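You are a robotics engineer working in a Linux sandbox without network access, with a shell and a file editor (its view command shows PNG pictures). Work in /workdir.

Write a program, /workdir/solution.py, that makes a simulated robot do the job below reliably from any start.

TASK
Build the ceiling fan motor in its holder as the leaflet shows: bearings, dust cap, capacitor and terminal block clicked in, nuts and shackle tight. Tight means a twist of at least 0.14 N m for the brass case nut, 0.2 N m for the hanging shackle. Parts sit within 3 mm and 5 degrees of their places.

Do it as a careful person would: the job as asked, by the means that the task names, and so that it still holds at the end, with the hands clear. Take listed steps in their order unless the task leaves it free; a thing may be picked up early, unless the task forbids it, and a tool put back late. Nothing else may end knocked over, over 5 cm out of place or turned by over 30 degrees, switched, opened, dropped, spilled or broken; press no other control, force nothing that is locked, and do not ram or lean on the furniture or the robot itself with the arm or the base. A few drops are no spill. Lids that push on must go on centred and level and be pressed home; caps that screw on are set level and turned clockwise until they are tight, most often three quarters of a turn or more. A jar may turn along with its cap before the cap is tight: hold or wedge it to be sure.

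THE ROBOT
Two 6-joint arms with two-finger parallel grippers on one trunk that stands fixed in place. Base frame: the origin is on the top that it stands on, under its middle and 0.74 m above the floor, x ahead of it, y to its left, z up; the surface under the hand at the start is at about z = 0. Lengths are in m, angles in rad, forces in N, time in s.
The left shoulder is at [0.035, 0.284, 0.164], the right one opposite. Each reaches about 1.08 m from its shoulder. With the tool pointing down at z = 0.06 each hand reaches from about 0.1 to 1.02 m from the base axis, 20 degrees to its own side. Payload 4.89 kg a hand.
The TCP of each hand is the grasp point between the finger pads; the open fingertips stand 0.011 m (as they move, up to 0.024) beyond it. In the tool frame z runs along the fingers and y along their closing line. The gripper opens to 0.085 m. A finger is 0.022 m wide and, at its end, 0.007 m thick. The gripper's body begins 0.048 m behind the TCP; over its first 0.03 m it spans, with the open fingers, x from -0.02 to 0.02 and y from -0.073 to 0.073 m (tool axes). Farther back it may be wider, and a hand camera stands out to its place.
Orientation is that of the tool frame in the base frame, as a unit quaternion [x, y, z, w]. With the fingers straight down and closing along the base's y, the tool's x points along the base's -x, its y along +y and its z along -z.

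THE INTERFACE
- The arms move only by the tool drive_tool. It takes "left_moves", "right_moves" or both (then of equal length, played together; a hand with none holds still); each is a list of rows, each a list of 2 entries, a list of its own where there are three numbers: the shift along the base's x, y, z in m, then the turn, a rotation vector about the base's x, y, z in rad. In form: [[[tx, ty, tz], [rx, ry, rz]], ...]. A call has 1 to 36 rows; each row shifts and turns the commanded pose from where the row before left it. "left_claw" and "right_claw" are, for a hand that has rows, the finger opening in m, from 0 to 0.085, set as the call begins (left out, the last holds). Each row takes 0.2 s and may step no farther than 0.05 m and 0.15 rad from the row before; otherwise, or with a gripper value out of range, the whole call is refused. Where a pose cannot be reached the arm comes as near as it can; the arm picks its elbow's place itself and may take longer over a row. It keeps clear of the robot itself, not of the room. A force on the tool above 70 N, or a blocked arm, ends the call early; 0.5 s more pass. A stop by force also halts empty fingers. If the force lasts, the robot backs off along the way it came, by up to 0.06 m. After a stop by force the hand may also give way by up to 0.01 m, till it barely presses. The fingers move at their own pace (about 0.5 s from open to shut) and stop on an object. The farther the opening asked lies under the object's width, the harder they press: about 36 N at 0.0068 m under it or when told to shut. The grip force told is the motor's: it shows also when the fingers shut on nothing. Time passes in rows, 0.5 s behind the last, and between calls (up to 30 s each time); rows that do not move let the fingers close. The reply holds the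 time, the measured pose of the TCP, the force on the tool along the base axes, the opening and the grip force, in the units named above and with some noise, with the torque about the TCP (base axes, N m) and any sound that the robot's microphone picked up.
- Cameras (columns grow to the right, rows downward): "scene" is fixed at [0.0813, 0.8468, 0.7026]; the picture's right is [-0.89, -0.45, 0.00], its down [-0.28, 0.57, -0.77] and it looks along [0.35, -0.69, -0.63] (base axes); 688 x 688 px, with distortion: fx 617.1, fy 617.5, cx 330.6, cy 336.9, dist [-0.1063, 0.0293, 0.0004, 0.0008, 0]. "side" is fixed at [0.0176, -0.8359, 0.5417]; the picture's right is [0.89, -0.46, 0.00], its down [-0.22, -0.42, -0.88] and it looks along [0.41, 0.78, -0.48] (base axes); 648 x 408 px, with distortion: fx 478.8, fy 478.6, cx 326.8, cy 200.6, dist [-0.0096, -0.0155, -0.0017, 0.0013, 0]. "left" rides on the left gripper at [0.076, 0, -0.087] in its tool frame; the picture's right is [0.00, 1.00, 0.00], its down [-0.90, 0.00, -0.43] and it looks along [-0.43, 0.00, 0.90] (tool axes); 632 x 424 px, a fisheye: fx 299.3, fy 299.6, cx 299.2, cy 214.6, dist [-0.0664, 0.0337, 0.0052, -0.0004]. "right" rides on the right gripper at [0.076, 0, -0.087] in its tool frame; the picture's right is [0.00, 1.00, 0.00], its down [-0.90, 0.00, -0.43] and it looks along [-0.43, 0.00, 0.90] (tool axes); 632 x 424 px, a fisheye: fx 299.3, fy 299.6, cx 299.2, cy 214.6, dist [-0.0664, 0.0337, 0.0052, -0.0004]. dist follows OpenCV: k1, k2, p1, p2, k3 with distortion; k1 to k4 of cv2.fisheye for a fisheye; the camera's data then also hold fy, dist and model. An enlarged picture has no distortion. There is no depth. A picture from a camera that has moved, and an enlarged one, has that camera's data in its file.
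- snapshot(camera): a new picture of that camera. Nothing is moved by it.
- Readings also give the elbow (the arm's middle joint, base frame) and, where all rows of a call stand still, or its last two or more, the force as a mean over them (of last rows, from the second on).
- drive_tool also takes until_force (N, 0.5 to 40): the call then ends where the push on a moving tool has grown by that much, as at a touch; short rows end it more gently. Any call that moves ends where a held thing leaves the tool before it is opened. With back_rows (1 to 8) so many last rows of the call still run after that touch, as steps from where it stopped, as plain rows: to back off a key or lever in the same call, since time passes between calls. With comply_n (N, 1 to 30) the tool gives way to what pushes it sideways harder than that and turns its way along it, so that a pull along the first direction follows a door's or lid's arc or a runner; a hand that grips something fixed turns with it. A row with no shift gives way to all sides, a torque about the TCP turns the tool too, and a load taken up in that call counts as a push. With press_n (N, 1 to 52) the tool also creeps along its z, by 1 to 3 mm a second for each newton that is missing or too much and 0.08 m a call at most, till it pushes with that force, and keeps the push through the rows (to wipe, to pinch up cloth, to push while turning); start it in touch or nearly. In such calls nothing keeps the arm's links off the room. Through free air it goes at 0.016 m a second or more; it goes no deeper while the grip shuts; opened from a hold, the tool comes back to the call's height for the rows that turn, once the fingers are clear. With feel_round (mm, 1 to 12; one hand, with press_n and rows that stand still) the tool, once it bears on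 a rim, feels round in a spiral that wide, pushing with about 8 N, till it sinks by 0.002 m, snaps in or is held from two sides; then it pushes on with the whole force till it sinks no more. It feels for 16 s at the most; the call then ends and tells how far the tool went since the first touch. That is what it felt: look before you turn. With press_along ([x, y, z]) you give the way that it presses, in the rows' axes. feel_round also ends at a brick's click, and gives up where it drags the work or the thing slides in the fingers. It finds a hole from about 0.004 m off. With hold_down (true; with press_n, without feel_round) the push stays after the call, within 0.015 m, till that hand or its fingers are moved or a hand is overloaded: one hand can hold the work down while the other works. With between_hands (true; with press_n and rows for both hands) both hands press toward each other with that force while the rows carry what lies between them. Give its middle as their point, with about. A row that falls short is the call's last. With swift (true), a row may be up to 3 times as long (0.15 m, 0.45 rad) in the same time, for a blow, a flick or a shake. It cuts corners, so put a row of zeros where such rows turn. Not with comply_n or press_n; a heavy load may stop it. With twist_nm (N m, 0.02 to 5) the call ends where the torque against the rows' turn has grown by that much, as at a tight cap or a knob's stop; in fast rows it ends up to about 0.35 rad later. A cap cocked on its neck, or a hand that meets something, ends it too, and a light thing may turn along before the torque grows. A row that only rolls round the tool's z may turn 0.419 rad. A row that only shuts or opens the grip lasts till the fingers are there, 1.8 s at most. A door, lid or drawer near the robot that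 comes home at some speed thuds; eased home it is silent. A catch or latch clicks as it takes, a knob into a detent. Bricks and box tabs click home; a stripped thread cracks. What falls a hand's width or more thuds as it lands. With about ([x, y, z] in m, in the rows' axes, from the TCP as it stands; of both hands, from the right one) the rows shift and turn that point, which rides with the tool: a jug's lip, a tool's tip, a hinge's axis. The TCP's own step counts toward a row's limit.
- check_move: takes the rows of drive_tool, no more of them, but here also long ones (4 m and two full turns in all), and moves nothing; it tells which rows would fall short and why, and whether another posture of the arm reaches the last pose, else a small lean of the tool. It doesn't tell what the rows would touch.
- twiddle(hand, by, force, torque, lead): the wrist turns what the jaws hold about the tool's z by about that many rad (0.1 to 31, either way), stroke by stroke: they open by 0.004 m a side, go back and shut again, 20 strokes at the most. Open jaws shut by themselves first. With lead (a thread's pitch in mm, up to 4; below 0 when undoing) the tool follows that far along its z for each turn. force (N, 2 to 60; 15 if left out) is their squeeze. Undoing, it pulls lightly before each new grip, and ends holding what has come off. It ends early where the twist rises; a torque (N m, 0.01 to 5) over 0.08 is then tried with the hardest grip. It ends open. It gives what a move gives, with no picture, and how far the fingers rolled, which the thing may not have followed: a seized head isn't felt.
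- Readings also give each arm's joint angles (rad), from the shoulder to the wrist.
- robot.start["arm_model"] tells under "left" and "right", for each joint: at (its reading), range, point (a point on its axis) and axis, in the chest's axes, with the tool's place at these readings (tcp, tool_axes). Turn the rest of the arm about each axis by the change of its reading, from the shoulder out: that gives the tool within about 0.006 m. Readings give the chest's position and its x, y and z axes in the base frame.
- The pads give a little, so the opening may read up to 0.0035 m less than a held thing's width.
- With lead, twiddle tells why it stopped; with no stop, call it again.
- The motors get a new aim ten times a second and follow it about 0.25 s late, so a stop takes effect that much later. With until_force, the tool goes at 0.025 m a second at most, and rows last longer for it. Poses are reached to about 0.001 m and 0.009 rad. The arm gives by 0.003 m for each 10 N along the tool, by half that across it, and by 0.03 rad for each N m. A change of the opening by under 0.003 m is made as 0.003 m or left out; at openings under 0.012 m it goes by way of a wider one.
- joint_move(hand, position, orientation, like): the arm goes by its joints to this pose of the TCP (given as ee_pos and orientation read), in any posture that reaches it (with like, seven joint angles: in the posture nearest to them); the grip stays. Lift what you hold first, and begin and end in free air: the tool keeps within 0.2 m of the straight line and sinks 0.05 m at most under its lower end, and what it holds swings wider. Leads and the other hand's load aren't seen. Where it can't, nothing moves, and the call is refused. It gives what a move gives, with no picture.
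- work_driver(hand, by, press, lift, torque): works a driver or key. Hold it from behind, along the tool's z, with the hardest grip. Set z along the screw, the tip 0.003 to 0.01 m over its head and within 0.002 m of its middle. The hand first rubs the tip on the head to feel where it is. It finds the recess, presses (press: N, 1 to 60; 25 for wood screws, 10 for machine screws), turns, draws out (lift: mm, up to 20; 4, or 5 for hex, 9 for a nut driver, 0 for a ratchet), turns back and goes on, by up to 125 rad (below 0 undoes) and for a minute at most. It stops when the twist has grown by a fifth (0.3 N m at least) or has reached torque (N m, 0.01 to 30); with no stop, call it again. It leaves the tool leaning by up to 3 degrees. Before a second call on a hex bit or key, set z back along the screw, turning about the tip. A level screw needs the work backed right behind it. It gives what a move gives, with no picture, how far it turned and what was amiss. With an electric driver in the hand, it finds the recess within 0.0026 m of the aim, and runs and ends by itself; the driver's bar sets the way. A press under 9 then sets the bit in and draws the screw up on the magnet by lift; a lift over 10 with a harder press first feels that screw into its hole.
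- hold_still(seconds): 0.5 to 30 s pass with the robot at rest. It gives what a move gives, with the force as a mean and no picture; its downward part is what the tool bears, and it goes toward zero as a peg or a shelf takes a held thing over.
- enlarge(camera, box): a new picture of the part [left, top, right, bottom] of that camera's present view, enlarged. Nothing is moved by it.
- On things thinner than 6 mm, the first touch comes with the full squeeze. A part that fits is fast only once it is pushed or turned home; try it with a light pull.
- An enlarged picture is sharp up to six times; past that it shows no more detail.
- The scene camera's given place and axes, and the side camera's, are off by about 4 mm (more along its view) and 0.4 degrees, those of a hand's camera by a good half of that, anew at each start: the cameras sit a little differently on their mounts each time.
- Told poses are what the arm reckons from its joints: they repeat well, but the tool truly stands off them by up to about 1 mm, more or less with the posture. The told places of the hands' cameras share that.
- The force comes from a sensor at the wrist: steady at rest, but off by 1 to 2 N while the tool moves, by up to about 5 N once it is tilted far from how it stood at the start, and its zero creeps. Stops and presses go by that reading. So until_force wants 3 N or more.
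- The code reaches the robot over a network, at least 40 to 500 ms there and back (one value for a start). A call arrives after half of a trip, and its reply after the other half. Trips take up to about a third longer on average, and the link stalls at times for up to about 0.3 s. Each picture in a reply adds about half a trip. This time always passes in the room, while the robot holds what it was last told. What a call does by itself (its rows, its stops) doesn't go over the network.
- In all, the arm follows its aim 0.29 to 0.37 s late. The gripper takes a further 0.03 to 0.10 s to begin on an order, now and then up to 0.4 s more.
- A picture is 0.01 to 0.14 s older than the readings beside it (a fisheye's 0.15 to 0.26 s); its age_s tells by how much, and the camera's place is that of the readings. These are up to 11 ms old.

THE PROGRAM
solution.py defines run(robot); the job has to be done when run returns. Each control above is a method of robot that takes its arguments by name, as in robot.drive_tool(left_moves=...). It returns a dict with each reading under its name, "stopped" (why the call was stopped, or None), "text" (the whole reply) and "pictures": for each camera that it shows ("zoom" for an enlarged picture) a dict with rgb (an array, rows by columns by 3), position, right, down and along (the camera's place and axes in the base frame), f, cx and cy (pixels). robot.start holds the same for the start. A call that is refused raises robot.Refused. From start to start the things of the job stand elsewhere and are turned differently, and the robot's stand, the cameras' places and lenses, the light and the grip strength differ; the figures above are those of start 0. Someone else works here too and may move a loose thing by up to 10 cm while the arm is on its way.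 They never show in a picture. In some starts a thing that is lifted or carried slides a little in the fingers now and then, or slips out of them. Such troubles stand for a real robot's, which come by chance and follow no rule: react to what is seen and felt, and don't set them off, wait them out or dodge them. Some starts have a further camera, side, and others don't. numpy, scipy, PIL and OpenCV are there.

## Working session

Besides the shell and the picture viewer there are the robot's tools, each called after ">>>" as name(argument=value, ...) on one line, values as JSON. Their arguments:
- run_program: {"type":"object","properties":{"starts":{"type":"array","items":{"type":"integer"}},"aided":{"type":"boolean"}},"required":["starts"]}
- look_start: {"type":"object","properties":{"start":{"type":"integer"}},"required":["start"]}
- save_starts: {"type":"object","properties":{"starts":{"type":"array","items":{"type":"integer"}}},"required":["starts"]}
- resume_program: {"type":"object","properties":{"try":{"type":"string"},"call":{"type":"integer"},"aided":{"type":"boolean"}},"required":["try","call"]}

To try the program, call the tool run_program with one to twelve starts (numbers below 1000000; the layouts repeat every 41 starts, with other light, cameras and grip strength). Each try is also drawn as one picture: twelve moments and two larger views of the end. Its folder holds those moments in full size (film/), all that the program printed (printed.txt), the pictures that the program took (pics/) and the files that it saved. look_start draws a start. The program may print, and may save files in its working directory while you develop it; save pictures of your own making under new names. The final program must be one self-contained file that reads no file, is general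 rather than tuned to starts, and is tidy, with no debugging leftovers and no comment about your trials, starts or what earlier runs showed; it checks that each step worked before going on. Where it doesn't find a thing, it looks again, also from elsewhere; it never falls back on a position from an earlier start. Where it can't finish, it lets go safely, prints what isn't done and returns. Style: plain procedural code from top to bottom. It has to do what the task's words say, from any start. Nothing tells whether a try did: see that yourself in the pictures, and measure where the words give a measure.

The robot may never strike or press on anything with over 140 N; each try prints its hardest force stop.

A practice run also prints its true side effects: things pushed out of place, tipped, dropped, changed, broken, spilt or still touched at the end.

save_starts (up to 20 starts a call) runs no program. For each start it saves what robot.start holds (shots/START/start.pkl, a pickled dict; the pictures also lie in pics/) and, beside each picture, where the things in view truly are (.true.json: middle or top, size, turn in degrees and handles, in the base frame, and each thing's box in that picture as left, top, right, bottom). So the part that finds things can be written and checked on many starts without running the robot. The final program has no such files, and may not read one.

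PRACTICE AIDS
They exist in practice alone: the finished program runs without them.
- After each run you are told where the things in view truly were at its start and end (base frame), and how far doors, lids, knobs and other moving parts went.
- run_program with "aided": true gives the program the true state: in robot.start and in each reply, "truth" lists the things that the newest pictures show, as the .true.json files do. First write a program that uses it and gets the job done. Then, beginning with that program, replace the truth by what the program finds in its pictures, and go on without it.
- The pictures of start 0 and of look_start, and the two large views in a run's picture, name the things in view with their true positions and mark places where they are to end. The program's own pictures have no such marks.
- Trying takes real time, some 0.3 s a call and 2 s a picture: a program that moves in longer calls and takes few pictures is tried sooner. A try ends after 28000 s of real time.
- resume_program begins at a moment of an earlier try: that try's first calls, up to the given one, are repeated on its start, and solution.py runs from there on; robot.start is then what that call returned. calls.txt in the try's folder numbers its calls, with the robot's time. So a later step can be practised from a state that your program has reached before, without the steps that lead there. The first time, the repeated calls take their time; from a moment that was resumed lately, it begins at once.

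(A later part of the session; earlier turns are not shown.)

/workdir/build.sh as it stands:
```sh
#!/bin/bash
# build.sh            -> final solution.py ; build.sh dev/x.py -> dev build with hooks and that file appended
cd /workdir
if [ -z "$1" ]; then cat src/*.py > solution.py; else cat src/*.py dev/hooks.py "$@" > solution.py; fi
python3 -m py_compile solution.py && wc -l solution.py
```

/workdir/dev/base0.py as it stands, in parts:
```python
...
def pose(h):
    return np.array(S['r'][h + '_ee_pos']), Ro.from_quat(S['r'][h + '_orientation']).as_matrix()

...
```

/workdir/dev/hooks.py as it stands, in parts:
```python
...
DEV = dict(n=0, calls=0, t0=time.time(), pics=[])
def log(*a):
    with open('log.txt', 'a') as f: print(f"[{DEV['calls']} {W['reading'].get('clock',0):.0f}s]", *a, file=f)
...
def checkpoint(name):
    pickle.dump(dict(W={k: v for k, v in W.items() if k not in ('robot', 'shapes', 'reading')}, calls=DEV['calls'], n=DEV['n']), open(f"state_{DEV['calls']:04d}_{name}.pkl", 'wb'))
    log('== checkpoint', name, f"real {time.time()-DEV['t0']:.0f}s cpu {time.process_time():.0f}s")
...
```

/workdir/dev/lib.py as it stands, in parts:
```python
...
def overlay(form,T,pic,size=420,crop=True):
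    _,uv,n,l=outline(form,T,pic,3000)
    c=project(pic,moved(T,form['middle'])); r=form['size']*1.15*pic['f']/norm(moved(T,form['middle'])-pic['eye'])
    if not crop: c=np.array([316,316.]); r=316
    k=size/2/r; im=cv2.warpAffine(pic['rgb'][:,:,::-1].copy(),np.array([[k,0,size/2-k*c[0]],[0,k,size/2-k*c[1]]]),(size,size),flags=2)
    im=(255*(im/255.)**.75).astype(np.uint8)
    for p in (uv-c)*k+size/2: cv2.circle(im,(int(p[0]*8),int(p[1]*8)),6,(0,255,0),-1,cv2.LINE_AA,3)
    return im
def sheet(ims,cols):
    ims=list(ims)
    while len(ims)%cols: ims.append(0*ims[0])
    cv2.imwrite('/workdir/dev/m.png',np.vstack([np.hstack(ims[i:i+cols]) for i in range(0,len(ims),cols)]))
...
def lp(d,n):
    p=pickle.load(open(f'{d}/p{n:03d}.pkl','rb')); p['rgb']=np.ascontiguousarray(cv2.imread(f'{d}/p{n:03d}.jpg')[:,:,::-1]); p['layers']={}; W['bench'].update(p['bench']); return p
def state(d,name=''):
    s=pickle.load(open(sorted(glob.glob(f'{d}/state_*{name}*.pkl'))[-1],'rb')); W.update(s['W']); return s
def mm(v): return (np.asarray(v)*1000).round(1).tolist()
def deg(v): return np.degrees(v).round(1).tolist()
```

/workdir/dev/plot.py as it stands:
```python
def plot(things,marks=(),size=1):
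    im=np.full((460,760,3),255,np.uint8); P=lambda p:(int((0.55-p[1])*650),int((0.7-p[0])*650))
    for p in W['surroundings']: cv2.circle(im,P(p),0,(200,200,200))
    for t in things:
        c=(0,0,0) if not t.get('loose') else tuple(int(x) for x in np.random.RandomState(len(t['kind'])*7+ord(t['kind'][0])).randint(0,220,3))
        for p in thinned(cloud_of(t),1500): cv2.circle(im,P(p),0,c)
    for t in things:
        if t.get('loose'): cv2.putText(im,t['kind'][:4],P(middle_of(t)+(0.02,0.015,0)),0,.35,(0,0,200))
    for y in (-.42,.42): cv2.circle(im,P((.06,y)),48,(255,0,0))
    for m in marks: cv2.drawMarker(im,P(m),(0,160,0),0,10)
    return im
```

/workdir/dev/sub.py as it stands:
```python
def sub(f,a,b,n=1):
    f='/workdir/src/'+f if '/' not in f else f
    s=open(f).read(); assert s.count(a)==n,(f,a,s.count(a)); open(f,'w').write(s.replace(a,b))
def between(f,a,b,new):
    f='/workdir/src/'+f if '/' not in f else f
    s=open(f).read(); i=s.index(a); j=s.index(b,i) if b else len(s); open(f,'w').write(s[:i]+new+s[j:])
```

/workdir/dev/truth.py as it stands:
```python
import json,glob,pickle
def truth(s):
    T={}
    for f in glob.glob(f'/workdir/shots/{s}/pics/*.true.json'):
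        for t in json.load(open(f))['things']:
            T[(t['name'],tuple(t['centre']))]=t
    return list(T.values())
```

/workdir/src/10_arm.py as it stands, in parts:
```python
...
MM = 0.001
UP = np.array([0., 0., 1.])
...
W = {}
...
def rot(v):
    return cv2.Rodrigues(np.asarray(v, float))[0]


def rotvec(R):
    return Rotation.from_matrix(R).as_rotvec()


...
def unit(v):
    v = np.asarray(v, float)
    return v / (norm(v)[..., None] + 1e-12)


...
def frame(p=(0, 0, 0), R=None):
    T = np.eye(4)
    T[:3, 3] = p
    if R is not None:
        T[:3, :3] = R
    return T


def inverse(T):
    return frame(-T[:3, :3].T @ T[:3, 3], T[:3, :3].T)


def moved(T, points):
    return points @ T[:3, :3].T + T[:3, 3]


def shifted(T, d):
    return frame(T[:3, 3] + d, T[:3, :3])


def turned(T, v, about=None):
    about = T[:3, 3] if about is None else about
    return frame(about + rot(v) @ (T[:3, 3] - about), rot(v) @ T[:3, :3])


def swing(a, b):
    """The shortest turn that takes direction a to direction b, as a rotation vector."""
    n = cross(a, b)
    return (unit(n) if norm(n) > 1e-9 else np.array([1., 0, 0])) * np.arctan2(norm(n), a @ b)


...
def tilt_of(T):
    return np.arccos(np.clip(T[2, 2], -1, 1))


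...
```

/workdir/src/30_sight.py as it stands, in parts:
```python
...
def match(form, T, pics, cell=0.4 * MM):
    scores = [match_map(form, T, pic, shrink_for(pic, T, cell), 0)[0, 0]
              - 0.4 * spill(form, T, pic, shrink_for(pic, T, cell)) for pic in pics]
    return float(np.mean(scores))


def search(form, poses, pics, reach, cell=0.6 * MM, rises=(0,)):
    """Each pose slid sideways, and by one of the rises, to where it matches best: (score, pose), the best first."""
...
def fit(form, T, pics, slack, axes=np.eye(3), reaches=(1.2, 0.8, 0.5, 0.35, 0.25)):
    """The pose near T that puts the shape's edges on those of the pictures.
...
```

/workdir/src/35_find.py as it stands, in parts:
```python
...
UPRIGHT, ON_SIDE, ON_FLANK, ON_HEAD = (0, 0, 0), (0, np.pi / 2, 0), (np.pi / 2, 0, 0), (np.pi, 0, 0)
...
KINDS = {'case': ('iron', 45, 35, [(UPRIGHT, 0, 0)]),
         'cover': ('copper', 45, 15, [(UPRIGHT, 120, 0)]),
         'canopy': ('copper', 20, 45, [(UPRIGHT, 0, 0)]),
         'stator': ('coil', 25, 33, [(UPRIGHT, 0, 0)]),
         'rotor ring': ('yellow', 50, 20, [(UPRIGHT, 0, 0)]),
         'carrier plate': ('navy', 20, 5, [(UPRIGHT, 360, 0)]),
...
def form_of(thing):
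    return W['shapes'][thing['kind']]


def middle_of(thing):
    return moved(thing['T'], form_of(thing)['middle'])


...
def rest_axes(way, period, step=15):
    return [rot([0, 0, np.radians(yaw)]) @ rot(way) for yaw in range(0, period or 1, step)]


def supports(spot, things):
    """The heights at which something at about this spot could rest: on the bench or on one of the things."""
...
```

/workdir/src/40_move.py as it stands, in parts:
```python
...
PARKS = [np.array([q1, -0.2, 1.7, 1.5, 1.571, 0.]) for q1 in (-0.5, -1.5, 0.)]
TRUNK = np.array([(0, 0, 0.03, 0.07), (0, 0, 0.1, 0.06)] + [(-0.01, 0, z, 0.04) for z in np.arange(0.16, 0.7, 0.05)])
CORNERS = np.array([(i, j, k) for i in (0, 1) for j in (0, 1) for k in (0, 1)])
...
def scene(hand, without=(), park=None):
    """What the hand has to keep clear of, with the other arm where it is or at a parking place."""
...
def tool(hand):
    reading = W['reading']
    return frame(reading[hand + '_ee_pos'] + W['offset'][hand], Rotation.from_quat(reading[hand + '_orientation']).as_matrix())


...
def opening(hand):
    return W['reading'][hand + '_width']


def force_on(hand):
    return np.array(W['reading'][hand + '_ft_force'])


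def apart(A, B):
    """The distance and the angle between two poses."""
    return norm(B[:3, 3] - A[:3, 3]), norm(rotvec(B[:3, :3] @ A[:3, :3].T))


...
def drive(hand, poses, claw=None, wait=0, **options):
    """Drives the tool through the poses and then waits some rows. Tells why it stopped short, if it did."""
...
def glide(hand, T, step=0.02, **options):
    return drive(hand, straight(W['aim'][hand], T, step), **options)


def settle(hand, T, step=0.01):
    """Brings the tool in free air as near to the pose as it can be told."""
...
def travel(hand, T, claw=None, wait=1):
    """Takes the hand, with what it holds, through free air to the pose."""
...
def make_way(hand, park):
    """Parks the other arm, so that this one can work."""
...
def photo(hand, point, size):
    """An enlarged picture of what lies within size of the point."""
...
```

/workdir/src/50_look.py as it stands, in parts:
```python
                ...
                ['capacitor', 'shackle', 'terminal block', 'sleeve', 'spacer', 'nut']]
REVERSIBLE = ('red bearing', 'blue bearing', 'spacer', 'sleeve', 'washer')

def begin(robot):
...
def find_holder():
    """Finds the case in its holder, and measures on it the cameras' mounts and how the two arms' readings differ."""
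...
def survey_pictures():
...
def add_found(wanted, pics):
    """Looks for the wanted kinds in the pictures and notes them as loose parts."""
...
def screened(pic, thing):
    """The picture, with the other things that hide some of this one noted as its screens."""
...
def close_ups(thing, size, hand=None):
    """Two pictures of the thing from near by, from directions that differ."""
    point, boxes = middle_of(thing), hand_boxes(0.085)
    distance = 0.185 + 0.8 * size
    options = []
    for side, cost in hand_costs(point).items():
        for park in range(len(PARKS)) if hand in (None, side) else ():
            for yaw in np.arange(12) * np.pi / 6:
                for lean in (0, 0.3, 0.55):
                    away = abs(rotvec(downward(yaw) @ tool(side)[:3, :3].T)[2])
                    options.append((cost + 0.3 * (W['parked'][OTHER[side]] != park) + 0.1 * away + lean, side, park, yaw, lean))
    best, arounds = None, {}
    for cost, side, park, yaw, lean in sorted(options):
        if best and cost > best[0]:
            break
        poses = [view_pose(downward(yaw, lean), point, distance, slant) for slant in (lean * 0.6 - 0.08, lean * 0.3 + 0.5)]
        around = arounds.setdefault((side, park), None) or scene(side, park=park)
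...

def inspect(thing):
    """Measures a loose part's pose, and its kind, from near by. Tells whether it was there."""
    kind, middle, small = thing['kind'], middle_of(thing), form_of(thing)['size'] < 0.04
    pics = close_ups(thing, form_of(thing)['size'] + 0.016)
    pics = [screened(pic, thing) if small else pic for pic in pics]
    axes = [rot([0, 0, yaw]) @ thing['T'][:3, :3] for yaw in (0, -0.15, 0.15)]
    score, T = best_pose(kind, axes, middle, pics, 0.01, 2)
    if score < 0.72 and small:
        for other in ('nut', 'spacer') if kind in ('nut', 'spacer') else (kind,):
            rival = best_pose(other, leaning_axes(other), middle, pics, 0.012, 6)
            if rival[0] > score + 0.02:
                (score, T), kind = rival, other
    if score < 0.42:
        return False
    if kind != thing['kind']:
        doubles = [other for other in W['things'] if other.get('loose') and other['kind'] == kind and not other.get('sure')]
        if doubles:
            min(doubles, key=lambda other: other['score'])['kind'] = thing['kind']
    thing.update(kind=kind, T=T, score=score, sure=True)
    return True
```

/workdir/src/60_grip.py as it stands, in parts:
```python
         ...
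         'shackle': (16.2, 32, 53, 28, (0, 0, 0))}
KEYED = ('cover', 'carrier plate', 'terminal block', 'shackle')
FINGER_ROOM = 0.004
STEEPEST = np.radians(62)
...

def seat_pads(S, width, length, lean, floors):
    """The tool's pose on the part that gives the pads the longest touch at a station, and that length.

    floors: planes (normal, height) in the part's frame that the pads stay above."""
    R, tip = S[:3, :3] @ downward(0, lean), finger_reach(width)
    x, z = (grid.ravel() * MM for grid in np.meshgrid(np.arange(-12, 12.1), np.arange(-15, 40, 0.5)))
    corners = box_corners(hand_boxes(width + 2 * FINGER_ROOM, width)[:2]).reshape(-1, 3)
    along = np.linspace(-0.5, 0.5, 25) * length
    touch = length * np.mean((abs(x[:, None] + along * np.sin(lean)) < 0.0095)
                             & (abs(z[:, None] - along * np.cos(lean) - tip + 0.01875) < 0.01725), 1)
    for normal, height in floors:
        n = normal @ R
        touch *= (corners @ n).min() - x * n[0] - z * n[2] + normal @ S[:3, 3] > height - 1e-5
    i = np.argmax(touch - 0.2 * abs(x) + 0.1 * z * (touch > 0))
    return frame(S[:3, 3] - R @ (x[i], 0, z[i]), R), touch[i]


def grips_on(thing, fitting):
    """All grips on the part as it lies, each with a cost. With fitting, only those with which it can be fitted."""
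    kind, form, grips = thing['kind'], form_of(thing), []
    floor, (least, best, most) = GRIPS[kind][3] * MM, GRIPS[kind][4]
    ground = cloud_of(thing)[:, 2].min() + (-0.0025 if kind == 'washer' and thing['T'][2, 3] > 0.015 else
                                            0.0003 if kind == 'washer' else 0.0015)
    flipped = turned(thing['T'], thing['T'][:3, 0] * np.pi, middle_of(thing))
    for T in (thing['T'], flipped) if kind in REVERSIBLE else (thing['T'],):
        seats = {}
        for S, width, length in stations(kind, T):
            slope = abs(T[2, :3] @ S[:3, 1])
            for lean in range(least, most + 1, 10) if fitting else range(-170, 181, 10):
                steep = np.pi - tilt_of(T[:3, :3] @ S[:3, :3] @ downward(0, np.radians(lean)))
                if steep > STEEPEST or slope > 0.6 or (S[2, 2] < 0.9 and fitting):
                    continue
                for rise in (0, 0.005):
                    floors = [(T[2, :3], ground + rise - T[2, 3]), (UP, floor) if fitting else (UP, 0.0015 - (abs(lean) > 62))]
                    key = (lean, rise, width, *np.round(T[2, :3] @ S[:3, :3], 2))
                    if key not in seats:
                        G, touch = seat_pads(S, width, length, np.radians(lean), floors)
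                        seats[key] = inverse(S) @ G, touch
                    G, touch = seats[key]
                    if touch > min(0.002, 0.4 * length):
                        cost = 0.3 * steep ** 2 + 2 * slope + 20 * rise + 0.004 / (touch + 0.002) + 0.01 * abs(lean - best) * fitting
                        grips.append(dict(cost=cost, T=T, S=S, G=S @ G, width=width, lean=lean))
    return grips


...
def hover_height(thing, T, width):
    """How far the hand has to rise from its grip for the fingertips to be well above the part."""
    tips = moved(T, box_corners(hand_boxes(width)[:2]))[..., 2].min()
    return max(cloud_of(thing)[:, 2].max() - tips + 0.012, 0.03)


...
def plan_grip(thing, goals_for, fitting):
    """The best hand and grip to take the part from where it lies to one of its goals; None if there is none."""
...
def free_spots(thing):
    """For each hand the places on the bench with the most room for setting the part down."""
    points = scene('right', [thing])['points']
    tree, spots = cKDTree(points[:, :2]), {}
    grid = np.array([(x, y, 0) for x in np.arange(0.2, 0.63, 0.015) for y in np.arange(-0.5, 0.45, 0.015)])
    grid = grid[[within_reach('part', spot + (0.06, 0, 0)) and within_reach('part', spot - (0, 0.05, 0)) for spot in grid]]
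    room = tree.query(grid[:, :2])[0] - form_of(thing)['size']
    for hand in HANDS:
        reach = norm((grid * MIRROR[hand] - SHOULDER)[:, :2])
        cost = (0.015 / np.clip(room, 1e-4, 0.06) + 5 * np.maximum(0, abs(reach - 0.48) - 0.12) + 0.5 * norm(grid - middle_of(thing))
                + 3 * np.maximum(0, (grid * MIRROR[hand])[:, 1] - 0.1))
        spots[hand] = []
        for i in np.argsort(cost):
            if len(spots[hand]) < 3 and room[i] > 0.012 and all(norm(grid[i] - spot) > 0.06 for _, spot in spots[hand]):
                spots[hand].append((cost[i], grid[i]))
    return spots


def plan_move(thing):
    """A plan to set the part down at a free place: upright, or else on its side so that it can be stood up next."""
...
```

View /workdir/dev/m2.png

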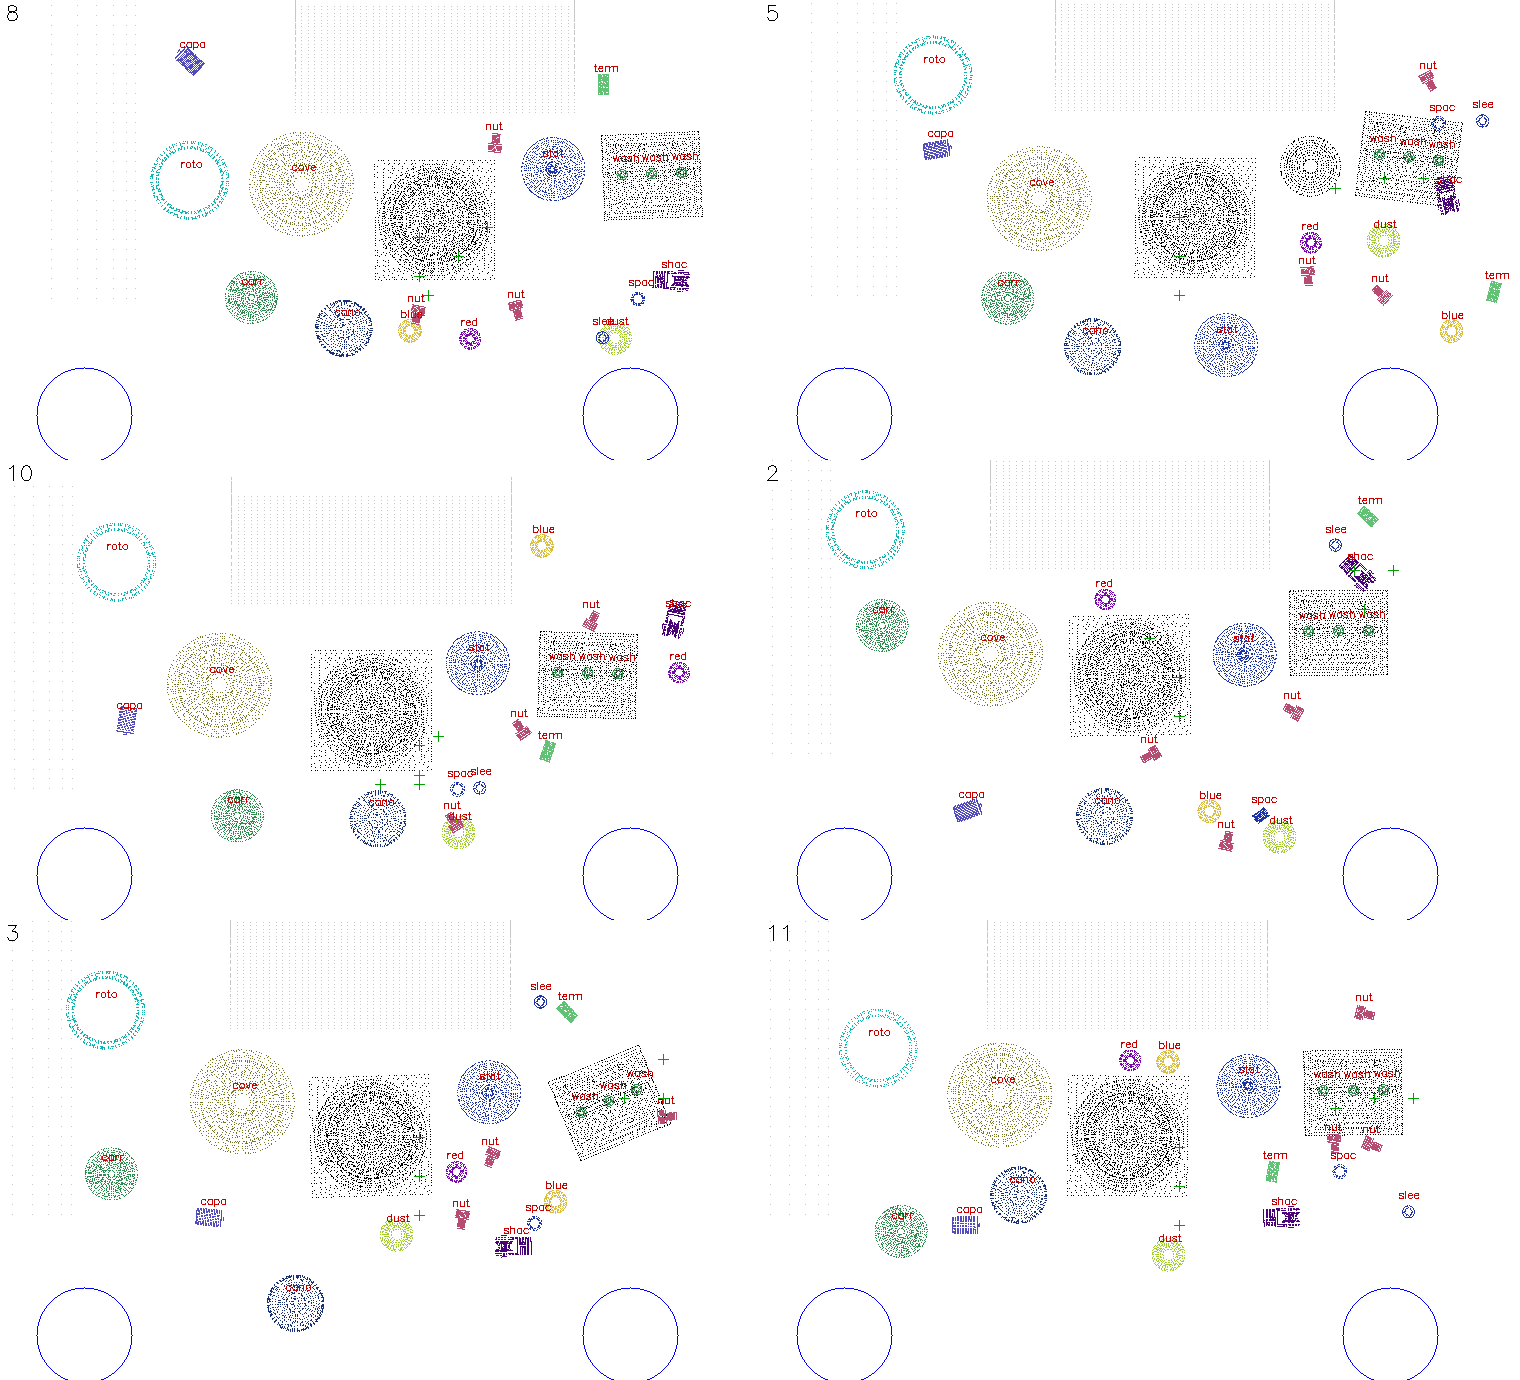

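View /workdir/shots/6/pics/000_scene.png

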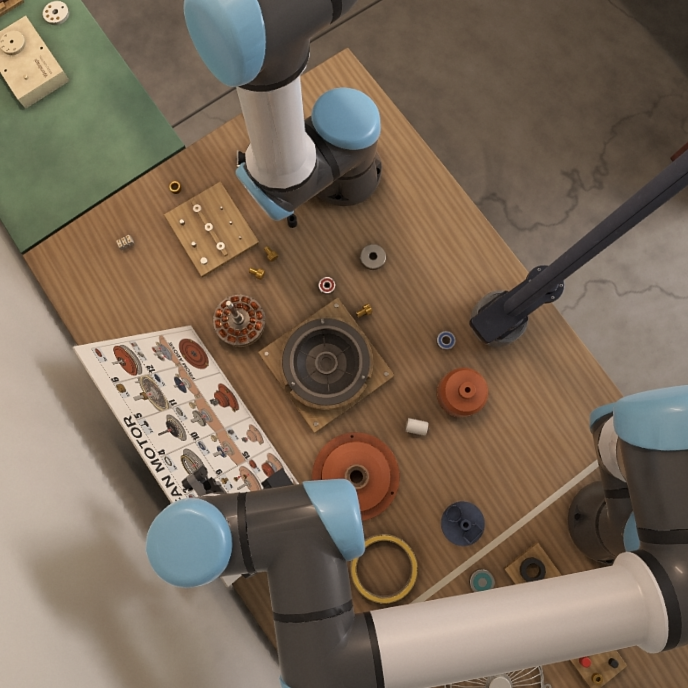

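```bash
cd /workdir && python3 - <<'E'
exec(open('dev/sub.py').read())
sub('60_grip.py',"""    points = scene('right', [thing])['points']
    tree, spots = cKDTree(points[:, :2]), {}""","""    tree, spots = cKDTree(scene('right', [thing])['points'][:2].T), {}""")
sub('40_move.py',"[(0, 0, 0.03, 0.07), (0, 0, 0.1, 0.06)] + [(-0.01, 0, z, 0.04) for z in np.arange(0.16, 0.7, 0.05)]","[(0, 0, z, 0.052) for z in np.arange(0, 0.2, 0.03)] + [(-0.02, 0, z, 0.04) for z in np.arange(0.2, 0.7, 0.05)]")
sub('60_grip.py',"def seat_pads(S, width, length, lean, floors):","def seat_pads(S, width, length, lean, floors, aside):")
sub('60_grip.py',"0.2 * abs(x) +","0.2 * abs(x - aside) +")
sub('60_grip.py',"np.radians(lean), floors)","np.radians(lean), floors, -0.004 * (kind == 'washer'))")
E
(timeout 280 python3 dev/t13.py 0 1 2 3 4 5 6 ) > /tmp/a.txt & (cd /workdir; timeout 280 python3 dev/t13.py 7 8 9 10 11 12 ) > /tmp/b.txt; wait; cat > dev/f13.py <<'E'
import sys
for l in sys.stdin:
    print(l.split()[:2],[p.strip() for p in l.split('|') if 'STUCK' in p or p.count('mv')>1 or 'MISS' in p or (p.count('mv') and p.strip()[:3] not in ('nut','sha'))], l.split('|')[5])
E
cat /tmp/a.txt /tmp/b.txt | python3 dev/f13.py
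```

```text
['0', '6s'] ['termi mv(r0 0 c1.2) r0 20 c2.3']  washe r0 0 c2.4 
['1', '9s'] ['space mv(r0 -90 c4.1) l0 60 c2.4', 'nut mv(r0 90 c4.2) mv(r0 60 c1.2) r0 0 c0.9', 'nut mv(r0 -90 c4.1) mv(r0 60 c1.2) r0 0 c0.8', 'shack mv(r0 -90 c4.8) mv(r0 -60 c1.2) r0 0 c0.6']  washe r0 0 c2.4 
['2', '9s'] ['nut mv(r0 -90 c4.8) mv(l0 60 c2.0) l0 0 c0.9', 'nut mv(r0 -90 c4.1) mv(l0 60 c2.0) l0 0 c0.9', 'shack STUCK[526.3, -369.3, 13.4]']  washe r0 0 c2.4 
['3', '7s'] ['nut STUCK[397.3, -476.4, 10.0]']  washe r0 0 c2.6 
['4', '9s'] ['washe STUCK[376.9, -395.1, 20.8]', 'capac mv(l0 -110 c4.0) l0 -40 c1.5', 'shack mv(r0 100 c4.1) mv(r0 60 c1.1) r0 0 c0.6']  washe STUCK[376.9, -395.1, 20.8] 
['5', '11s'] ['nut mv(r0 90 c4.0) mv(r0 60 c1.2) r0 0 c0.9', 'nut mv(r0 -110 c4.3) mv(l0 60 c1.6) l0 0 c0.9', 'shack mv(r0 90 c4.1) mv(r0 60 c1.1) r0 0 c0.6']  washe r0 0 c2.8 
['6', '8s'] ['capac mv(r1 60 c2.7) l0 20 c1.0']  washe r0 0 c2.4 
['7', '9s'] ['nut mv(r0 -90 c5.0) mv(l0 60 c1.6) l0 0 c0.9', 'nut mv(r0 -120 c4.7) mv(r0 60 c1.2) r0 0 c0.9', 'shack mv(r0 90 c4.1) mv(r0 -50 c1.1) r0 0 c0.6']  washe r0 0 c3.0 
['8', '10s'] ['nut mv(r0 -90 c4.2) mv(l0 60 c1.2) l0 0 c0.9', 'capac mv(l0 90 c4.0) l0 -50 c1.4']  washe r0 0 c2.4 
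['9', '10s'] ['space mv(r0 20 c1.2) r0 50 c1.6', 'washe STUCK[390.1, -339.4, 20.8]', 'nut mv(r0 120 c4.2) mv(r0 60 c1.1) r0 0 c0.8', 'capac mv(l0 60 c1.9) l0 20 c1.1']  washe STUCK[390.1, -339.4, 20.8] 
['10', '12s'] ['space mv(r0 0 c1.1) r0 50 c1.5', 'nut mv(r0 110 c5.4) mv(r0 60 c1.3) r0 0 c0.9', 'nut mv(r0 -90 c4.2) mv(r0 -50 c1.4) r0 0 c0.9', 'capac mv(l0 -100 c4.0) l0 -50 c1.6', 'shack mv(r0 90 c4.0) mv(r0 60 c1.1) r0 0 c0.6']  washe r0 0 c2.4 
['11', '9s'] ['nut STUCK[353.5, -392.2, 9.7]', 'nut mv(r0 90 c4.0) mv(r0 60 c1.2) r0 0 c0.9', 'nut STUCK[356.2, -334.0, 9.8]', 'capac mv(l0 -90 c4.0) l0 -50 c1.4', 'shack mv(r0 -100 c4.0) mv(r0 -50 c1.2) r0 0 c0.6']  washe r0 0 c2.5 
['12', '13s'] ['nut mv(r0 -90 c4.1) mv(r0 -90 c4.0) mv(r0 -90 c4.0) mv(r0 -90 c4.0) 5s', 'nut STUCK[369.9, -341.0, 20.7]', 'capac mv(l0 -100 c4.0) l0 -50 c1.5']  washe r0 0 c3.3 
```

```bash
cd /workdir
cat > src/70_handle.py <<'E'


# ---------------------------------------------------------------- picking up and setting down

class Missing(Trouble):
    """A part is not where it was thought to be."""


def lower(hand, T, force=5, step=0.002):
    """Lowers the tool to the pose, or till it meets something. Tells how far above the pose it has ended."""
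    glide(hand, T, step, until_force=force)
    return tool(hand)[2, 3] - T[2, 3]


def rise(hand, height, **options):
    return glide(hand, shifted(W['aim'][hand], height * UP), 0.012, **options)


def set_fingers(hand, width):
    drive(hand, [], claw=width, wait=4)


def holding(hand):
    """Makes sure that the part is still between the fingers."""
    if abs(opening(hand) - W['held'][hand]['width']) > 0.0025:
        raise Missing(f"the {W['held'][hand]['kind']} has left the fingers")


def pick_up(thing, plan):
    hand, form, wide = plan['hand'], form_of(thing), plan['width'] + 2 * FINGER_ROOM
    thing['T'] = plan['T']
    height = hover_height(thing, thing['T'] @ plan['G'], plan['width'])
    make_way(hand, plan['park'])
    travel(hand, shifted(thing['T'] @ plan['G'], height * UP), claw=wide, wait=2)
    pics = [screened(photo(hand, middle_of(thing), form['size'] + 0.01), thing)]
    score, found = search(form, [thing['T']], pics, 0.008, 0.5 * MM)[0]
    T = fit(form, thing['T'], pics, (1, 1, 0.2, 0.3, 0.3, 2), reaches=(1, 0.7, 0.5, 0.35))
    log('hover', thing['kind'], pics[0]['name'], round(score, 2), round(match(form, T, pics), 2), 'search', mm(found[:3, 3] - thing['T'][:3, 3]), 'fit', mm(T[:3, 3] - thing['T'][:3, 3]), deg(rotvec(T[:3, :3] @ thing['T'][:3, :3].T)))
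    if score < 0.3 or apart(found, thing['T'])[0] > 0.003:
        raise Missing(f"the {thing['kind']} has been moved")
    thing['T'], grasp = T, T @ plan['G']
    settle(hand, shifted(grasp, height * UP))
    if lower(hand, shifted(grasp, 0.008 * UP), 6, 0.004) > 0.003 or lower(hand, grasp) > 0.002:
        rise(hand, height)
        raise Missing(f"the fingers met something at the {thing['kind']}")
    settle(hand, grasp)
    off = moved(inverse(tool(hand)), grasp[:3, 3])
    set_fingers(hand, 0)
    log('gripped', mm(off), 'width', mm(opening(hand)), mm(plan['width']), W['reading'][hand + '_grasp_force'], force_on(hand))
    if not -0.007 < opening(hand) - plan['width'] < 0.003:
        set_fingers(hand, wide)
        rise(hand, height)
        raise Missing(f"the fingers missed the {thing['kind']}")
    thing.update(grip=shifted(inverse(plan['G']), off * (1, 0, 1)), width=opening(hand), wide=wide)
    W['held'][hand] = thing
    rise(hand, 0.045, wait=1)
    holding(hand)


def look_in_hand(hand):
    """Measures how the part sits in the fingers."""
    thing = W['held'][hand]
    holding(hand)
    form, T = form_of(thing), tool(hand) @ thing['grip']
    pics = [photo(hand, moved(T, form['middle']), form['size'] + 0.008)]
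    for name, slack in (('loose', (3, 0.5, 3, 1, 5, 1)), ('tight', (0.3, 0.3, 0.3, 0.3, 1, 0.3))):
        F = fit(form, T, pics, slack, tool(hand)[:3, :3], reaches=(1.5, 1, 0.7, 0.5, 0.35, 0.25))
        log('in hand', name, pics[0]['name'], round(match(form, T, pics), 2), round(match(form, F, pics), 2), mm((F[:3, 3] - T[:3, 3]) @ tool(hand)[:3, :3]), deg(rotvec(F[:3, :3] @ T[:3, :3].T) @ tool(hand)[:3, :3]))
    pics[0]['T'] = T


def carrying(hand, T):
    """The pose of the tool that puts the part it holds at this pose."""
    return T @ inverse(W['held'][hand]['grip'])


def let_go(hand):
    """Opens the fingers and notes where the part is."""
    thing = W['held'].pop(hand)
    thing['T'] = tool(hand) @ thing['grip']
    set_fingers(hand, thing['wide'])
    return thing


def set_down(hand, T):
    travel(hand, carrying(hand, shifted(T, 0.03 * UP)))
    look_in_hand(hand)
    lower(hand, carrying(hand, shifted(T, 0.005 * UP)), 5, 0.003)
    short = lower(hand, carrying(hand, shifted(T, -0.004 * UP)), 3.5, 0.001)
    log('set down', mm(short - 0.004))
    thing = let_go(hand)
    thing.update(T=T, sure=False)
    rise(hand, hover_height(thing, tool(hand), thing['wide']))
E
python3 - <<'E'
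exec(open('dev/sub.py').read())
sub('50_look.py',"    thing.update(kind=kind, T=T, score=score, sure=True)\n","    thing.update(kind=kind, T=T, score=score, sure=True)\n    lay_flat(thing, pics)\n")
sub('50_look.py',"def inspect(thing):",'''def lay_flat(thing, pics):
    """Puts a part that was measured as lying nearly flat on something exactly so."""
    form, T = form_of(thing), thing['T']
    ups = [rot(way)[2] * sign for way, _, _ in KINDS[thing['kind']][3] for sign in (1, -1)]
    if thing['kind'] not in KEYED and len(ups) > 2:
        ups.append(unit(T[2, :3] * (1, 1, 0)))
    up = max(ups, key=lambda up: up @ T[2, :3])
    if up @ T[2, :3] > np.cos(0.07):
        T = turned(T, swing(T[:3, :3] @ up, UP), middle_of(thing))
        low = (form['cloud'] @ up).min() + T[2, 3]
        others = [other for other in W['things'] if other is not thing]
        drop = min((z - low for z in supports(middle_of(thing), others)), key=abs)
        T = shifted(T, drop * UP * (abs(drop) < 0.0025))
        thing['T'] = fit(form, T, pics, (1, 1, 0.02, 0.02, 0.02, 2), reaches=(0.7, 0.5, 0.35, 0.25))


def inspect(thing):''')
sub('60_grip.py',"KEYED = ('cover', 'carrier plate', 'terminal block', 'shackle')\n","")
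sub('50_look.py',"REVERSIBLE = (","KEYED = ('cover', 'carrier plate', 'terminal block', 'shackle')\nREVERSIBLE = (")
sub('50_look.py',"for lean in (0, 0.3, 0.55):","for lean in (0, 0.3, 0.55, 0.8):")
E
cat > dev/e8.py <<'E'
PARTS = ['red bearing', 'rotor ring', 'stator', 'spacer', 'cover'] + ['washer'] * 3 + ['nut'] * 3 + ['blue bearing', 'dust cap', 'carrier plate', 'terminal block', 'capacitor', 'sleeve', 'canopy', 'shackle']
def at(z, xy=(0, 0)): return W['case']['T'] @ frame(np.r_[xy, z] * MM)
def all_yaws(T, step=15): return [(0, T @ frame(R=R)) for R in rest_axes(UPRIGHT, 360, step)]
def fetch(kind, goals):
    thing = [t for t in W['things'] if t['kind'] == kind and t.get('loose')][0]
    for i in range(4):
        log('inspect', kind, DEV['n'] + 1, inspect(thing), round(thing['score'], 2), mm(middle_of(thing)), deg(tilt_of(thing['T'])))
        plan = plan_grip(thing, lambda h, g: goals, True)
        fitting = plan is not None
        plan = plan or plan_move(thing)
        log('plan', fitting, {k: plan[k] for k in ('hand', 'park', 'lean', 'cost', 'crowding')}, mm(plan['goal'][:3, 3]))
        pick_up(thing, plan)
        if fitting: return plan['hand'], thing, plan['goal']
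        set_down(plan['hand'], plan['goal'])
def height(hand): return (tool(hand) @ W['held'][hand]['grip'])[:3, 3] - W['case']['T'][:3, 3]
def run(robot):
    try:
        begin(robot); find_holder(); checkpoint('cal')
        add_found(PARTS, survey_pictures()); checkpoint('survey')
        for t in W['things']: log(t['kind'], round(t.get('score', 0), 2), mm(middle_of(t)))
        hand, thing, goal = fetch('red bearing', all_yaws(at(23.5)))
        travel(hand, carrying(hand, shifted(goal, 0.03 * UP))); look_in_hand(hand); checkpoint('red_above')
        settle(hand, carrying(hand, shifted(goal, 0.008 * UP)))
        lower(hand, carrying(hand, shifted(goal, -0.004 * UP)), 4, 0.001); log('h', mm(height(hand)), DEV['last']['text'])
        checkpoint('red_touch')
        drive(hand, [], wait=10, press_n=15, press_along=[0, 0, -1]); log('h', mm(height(hand)), DEV['last']['text'])
        photo(hand, at(25)[:3, 3], 0.03)
        drive(hand, [], wait=10, press_n=32, press_along=[0, 0, -1]); log('h', mm(height(hand)))
        photo(hand, at(25)[:3, 3], 0.03)
    except Exception:
        log(traceback.format_exc())
E
./build.sh dev/e8.py
```

```text
1568 solution.py
```

>>> run_program(starts=[0])

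```text
start 0: the program ran to its end; ended at 204 s after 75 calls; force stops 0; side effects: cf housing is still touched; cf low bearing is still touched; picture: runs/013_start0/film.png
truly, at the start (base frame, m): bright rotor ring middle [0.621, 0.421, 0.01], turned 5.0 degrees; rewound stator middle [0.441, -0.148, 0.082], turned -69.0 degrees; brass spacer middle [0.227, -0.244, 0.007], turned -83.0 degrees; small copper-brown cover middle [0.44, 0.23, 0.019], turned -90.0 degrees; case washer middle [0.438, -0.259, 0.021], turned -90.0 degrees; case washer middle [0.438, -0.305, 0.021], turned -90.0 degrees; case washer middle [0.438, -0.351, 0.021], turned -90.0 degrees; blue carrier plate middle [0.204, 0.397, 0.014], turned -13.0 degrees; black rubber sleeve middle [0.301, -0.342, 0.014], turned -51.0 degrees; copper-brown canopy middle [0.176, 0.147, 0.034], turned 104.0 degrees; red-sealed bearing middle [0.184, -0.294, 0.005], turned 33.0 degrees; brass case nut middle [0.214, 0.016, 0.01], turned 49.0 degrees; brass case nut middle [0.238, -0.057, 0.01], turned 30.0 degrees; brass case nut middle [0.23, -0.382, 0.01], turned 114.0 degrees; blue-sealed bearing middle [0.261, -0.148, 0.006], turned -2.0 degrees; steel dust cap middle [0.548, -0.386, 0.006], turned 168.0 degrees
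truly, at the end (base frame, m): bright rotor ring middle [0.621, 0.421, 0.01], turned 5.0 degrees; rewound stator middle [0.441, -0.148, 0.082], turned -69.0 degrees; brass spacer middle [0.227, -0.244, 0.007], turned -83.0 degrees; small copper-brown cover middle [0.44, 0.23, 0.019], turned -90.0 degrees; case washer middle [0.438, -0.259, 0.021], turned -90.0 degrees; case washer middle [0.438, -0.305, 0.021], turned -90.0 degrees; case washer middle [0.438, -0.351, 0.021], turned -90.0 degrees; blue carrier plate middle [0.204, 0.397, 0.014], turned -13.0 degrees; black rubber sleeve middle [0.301, -0.342, 0.014], turned -51.0 degrees; copper-brown canopy middle [0.176, 0.147, 0.034], turned 104.0 degrees; red-sealed bearing middle [0.365, 0.03, 0.027], turned 52.0 degrees; brass case nut middle [0.214, 0.016, 0.01], turned 49.0 degrees; brass case nut middle [0.238, -0.057, 0.01], turned 30.0 degrees; brass case nut middle [0.23, -0.382, 0.01], turned 114.0 degrees; blue-sealed bearing middle [0.261, -0.148, 0.006], turned -2.0 degrees; steel dust cap middle [0.548, -0.386, 0.006], turned 168.0 degrees
```

```bash
cd /workdir && cat $(ls -d runs/*_start0 | tail -1)/log.txt | cut -c1-700
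```

```text
[31 89s] == checkpoint cal real 61s cpu 3s
[50 138s] == checkpoint survey real 112s cpu 23s
[50 138s] case 0.73 [365.6, 30.4, 37.5]
[50 138s] holder 0 [365.6, 30.4, 19.5]
[50 138s] cover 0.84 [440.4, 231.3, 18.2]
[50 138s] canopy 0.81 [176.7, 147.2, 35.4]
[50 138s] stator 0.32 [439.7, -153.7, 77.4]
[50 138s] rotor ring 0.89 [621.3, 422.3, 9.9]
[50 138s] carrier plate 0.82 [203.4, 398.1, 14.2]
[50 138s] dust cap 0.93 [548.2, -385.4, 5.9]
[50 138s] blue bearing 0.92 [261.7, -147.5, 5.4]
[50 138s] red bearing 0.8 [184.6, -293.1, 5.0]
[50 138s] tray 0.65 [434.9, -304.3, 11.0]
[50 138s] washer 0.94 [438.0, -258.9, 20.8]
[50 138s] washer 0.89 [437.8, -304.2, 20.8]
[50 138s] washer 0.87 [437.8, -350.3, 20.8]
[50 138s] sleeve 0.88 [301.3, -340.7, 13.4]
[50 138s] capacitor 0.85 [234.9, 272.5, 12.9]
[50 138s] nut 0.77 [230.2, -381.0, 9.8]
[50 138s] nut 0.74 [238.8, -56.2, 9.7]
[50 138s] terminal block 0.72 [531.7, -237.5, 8.5]
[50 138s] shackle 0.69 [237.2, -114.7, 13.3]
[50 138s] spacer 0.58 [227.7, -243.1, 6.9]
[50 138s] nut 0.55 [213.0, 15.8, 9.8]
[54 164s] inspect red bearing 23 True 0.9 [185.2, -293.2, 5.0] 0.0
[54 164s] plan True {'hand': 'right', 'park': 1, 'lean': 20, 'cost': np.float64(2.0006691191118713), 'crowding': np.float32(0.15)} [365.6, 30.4, 23.5]
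[56 168s] hover red bearing p025 0.79 0.8 search [-0.5, -0.5, 0.0] fit [-0.5, 0.1, 0.0] [-0.0, 0.0, -0.1]
[60 176s]    drive_tool {'until_force': 6} -> {} [184.3, -292.7, 38.8] F [-0.7, 0.3, 0.5] M [-0.04, -0.13, 0.04] w 0.0406
[61 177s]    drive_tool {'until_force': 5} -> {} [184.3, -292.8, 30.8] F [-0.4, 0.3, 0.7] M [-0.03, -0.08, 0.04] w 0.0406
[65 184s] gripped [-0.1, 0.3, -0.4] width 31.6 32.0 35.5 [-0.6  0.5  0.5]
[68 189s] in hand loose p026 0.51 0.64 [0.4, 1.0, -0.2] [-0.1, 0.7, -0.0]
[68 189s] in hand tight p026 0.51 0.64 [0.2, 1.0, -0.0] [0.0, 0.2, 0.0]
[68 189s] == checkpoint red_above real 146s cpu 24s
[71 197s]    drive_tool {'until_force': 4} -> {'stopped': "stopped in row 13 (right hand): the force on the tool changed by as much as was asked; the commanded pose now lies on the row's line, as far along as the tool got", 'stopped in row 13 (right hand)': "the force on the tool changed by as much as was asked; the commanded pose now lies on the row's line, as far along as the tool got"} [365.1, 31.1, 53.2] F [-0.5, 0.8, 0.6] M [-0.08, -0.05, 0.02] w 0.0316
[71 197s] h [0.3, 0.1, 22.2] clock: 196.9
left_ee_pos: [0.2236, 0.8165, 0.3659]
left_orientation: [-0.681, 0.733, -0.001, -0.001]
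left_ft_force: [-0.6, -0.6, -0.1]
left_torque: [0.07, -0.11, 0.0]
left_width: 0.085
left_grasp_force: 0.2
left_joint angles: [-1.497, -0.197, 0.0, 1.698, 1.499, 1.571, 0.0]
left_elbow: [0.061, 0.3361, 0.581]
right_ee_pos: [0.3651, 0.0311, 0.0532]
right_orientation: [-0.6, 0.781, -0.107, -0.137]
right_ft_force: [-0.5, 0.8, 0.6]
right_torque: [-0.08, -0.05, 0.02]
right_width: 0.0316
right_grasp_force: 35.9
right_joint angles: [0.805, 0.48, 0.0, 1.719, 1.892, 1.74, -0.48]
right_elbow: [0.1912, -0.274, 0.5409]
right joints allow a turn about the tool's z of: [3.491, -2.443]
chest position: [0.0001, -0.0001, 0.164]
chest axes: [[1.0, 0.0, 0.0], [0.0, 1.0, 0.0], [0.0, 0.0, 1.0]]
stopped in row 13 (right hand): the force on the tool changed by as much as was asked; the commanded pose now lies on the row's line, as far along as the tool got
[71 197s] == checkpoint red_touch real 157s cpu 24s
[72 200s]    drive_tool {'press_n': 15, 'press_along': [0, 0, -1]} -> {} [365.4, 31.6, 52.7] F [-3.0, -2.0, 13.9] M [-0.21, 0.03, 0.07] w 0.0316
[72 200s] h [0.6, 0.5, 21.7] clock: 199.9
left_ee_pos: [0.2235, 0.8165, 0.366]
left_orientation: [-0.681, 0.733, -0.001, -0.001]
left_ft_force: [-0.5, -0.3, -0.1]
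left_mean force: [-0.68, -0.35, -0.16]
left_torque: [0.02, -0.1, 0.0]
left_width: 0.085
left_grasp_force: 0.1
left_joint angles: [-1.497, -0.197, 0.0, 1.698, 1.499, 1.571, 0.0]
left_elbow: [0.061, 0.3361, 0.581]
right_ee_pos: [0.3654, 0.0316, 0.0527]
right_orientation: [-0.6, 0.781, -0.108, -0.138]
right_ft_force: [-3.0, -2.0, 13.9]
right_mean force: [-2.78, -1.97, 13.25]
right_torque: [-0.21, 0.03, 0.07]
right_width: 0.0316
right_grasp_force: 36.0
right_joint angles: [0.805, 0.483, 0.0, 1.716, 1.888, 1.74, -0.48]
right_elbow: [0.1919, -0.2729, 0.5401]
right joints allow a turn about the tool's z of: [3.491, -2.443]
chest position: [0.0001, -0.0001, 0.164]
chest axes: [[1.0, 0.0, 0.0002], [0.0, 1.0, 0.0], [-0.0002, 0.0, 1.0]]
[74 204s]    drive_tool {'press_n': 32, 'press_along': [0, 0, -1]} -> {} [365.4, 31.7, 52.4] F [-4.1, -6.1, 32.8] M [-0.21, 0.14, 0.1] w 0.0316
[74 204s] h [0.5, 0.7, 21.4]
```

```bash
cd /workdir && cat > dev/q.py <<'E'
exec(open('/workdir/dev/lib.py').read())
d='runs/013_start0'; state(d,'red_above'); th=W['held']['right']; f=SH['red bearing']
p=lp(d,26); T=p['tool']@th['grip']; F=fit(f,T,[p],(3,3,3,1,5,1),p['tool'][:3,:3],reaches=(1.5,1,.7,.5,.35,.25))
print(mm((F[:3,3]-T[:3,3])@p['tool'][:3,:3]), W['mount'])
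ims=[overlay(f,T,p,500),overlay(f,F,p,500),overlay(f,th['T'],lp(d,25),500)]
p=lp(d,28); ims+=[overlay(SH['case'],W['case']['T'],p,500,False)]
sheet(ims,4)
E
python3 dev/q.py
```

```text
[0.4, 1.1, -0.2] {'right': array([[ 9.99999214e-01, -6.92732883e-04,  1.04540700e-03,
         2.09139159e-04],
       [ 6.98374506e-04,  9.99985144e-01, -5.40589933e-03,
         1.12839295e-03],
       [-1.04164663e-03,  5.40662516e-03,  9.99984842e-01,
         4.87071957e-04],
       [ 0.00000000e+00,  0.00000000e+00,  0.00000000e+00,
         1.00000000e+00]]), 'left': array([[ 9.99999958e-01, -2.74119042e-04, -9.29721350e-05,
        -9.00627491e-04],
       [ 2.73930196e-04,  9.99997912e-01, -2.02517728e-03,
         1.27599820e-03],
       [ 9.35270805e-05,  2.02515172e-03,  9.99997945e-01,
        -1.19291800e-03],
       [ 0.00000000e+00,  0.00000000e+00,  0.00000000e+00,
         1.00000000e+00]])}
```

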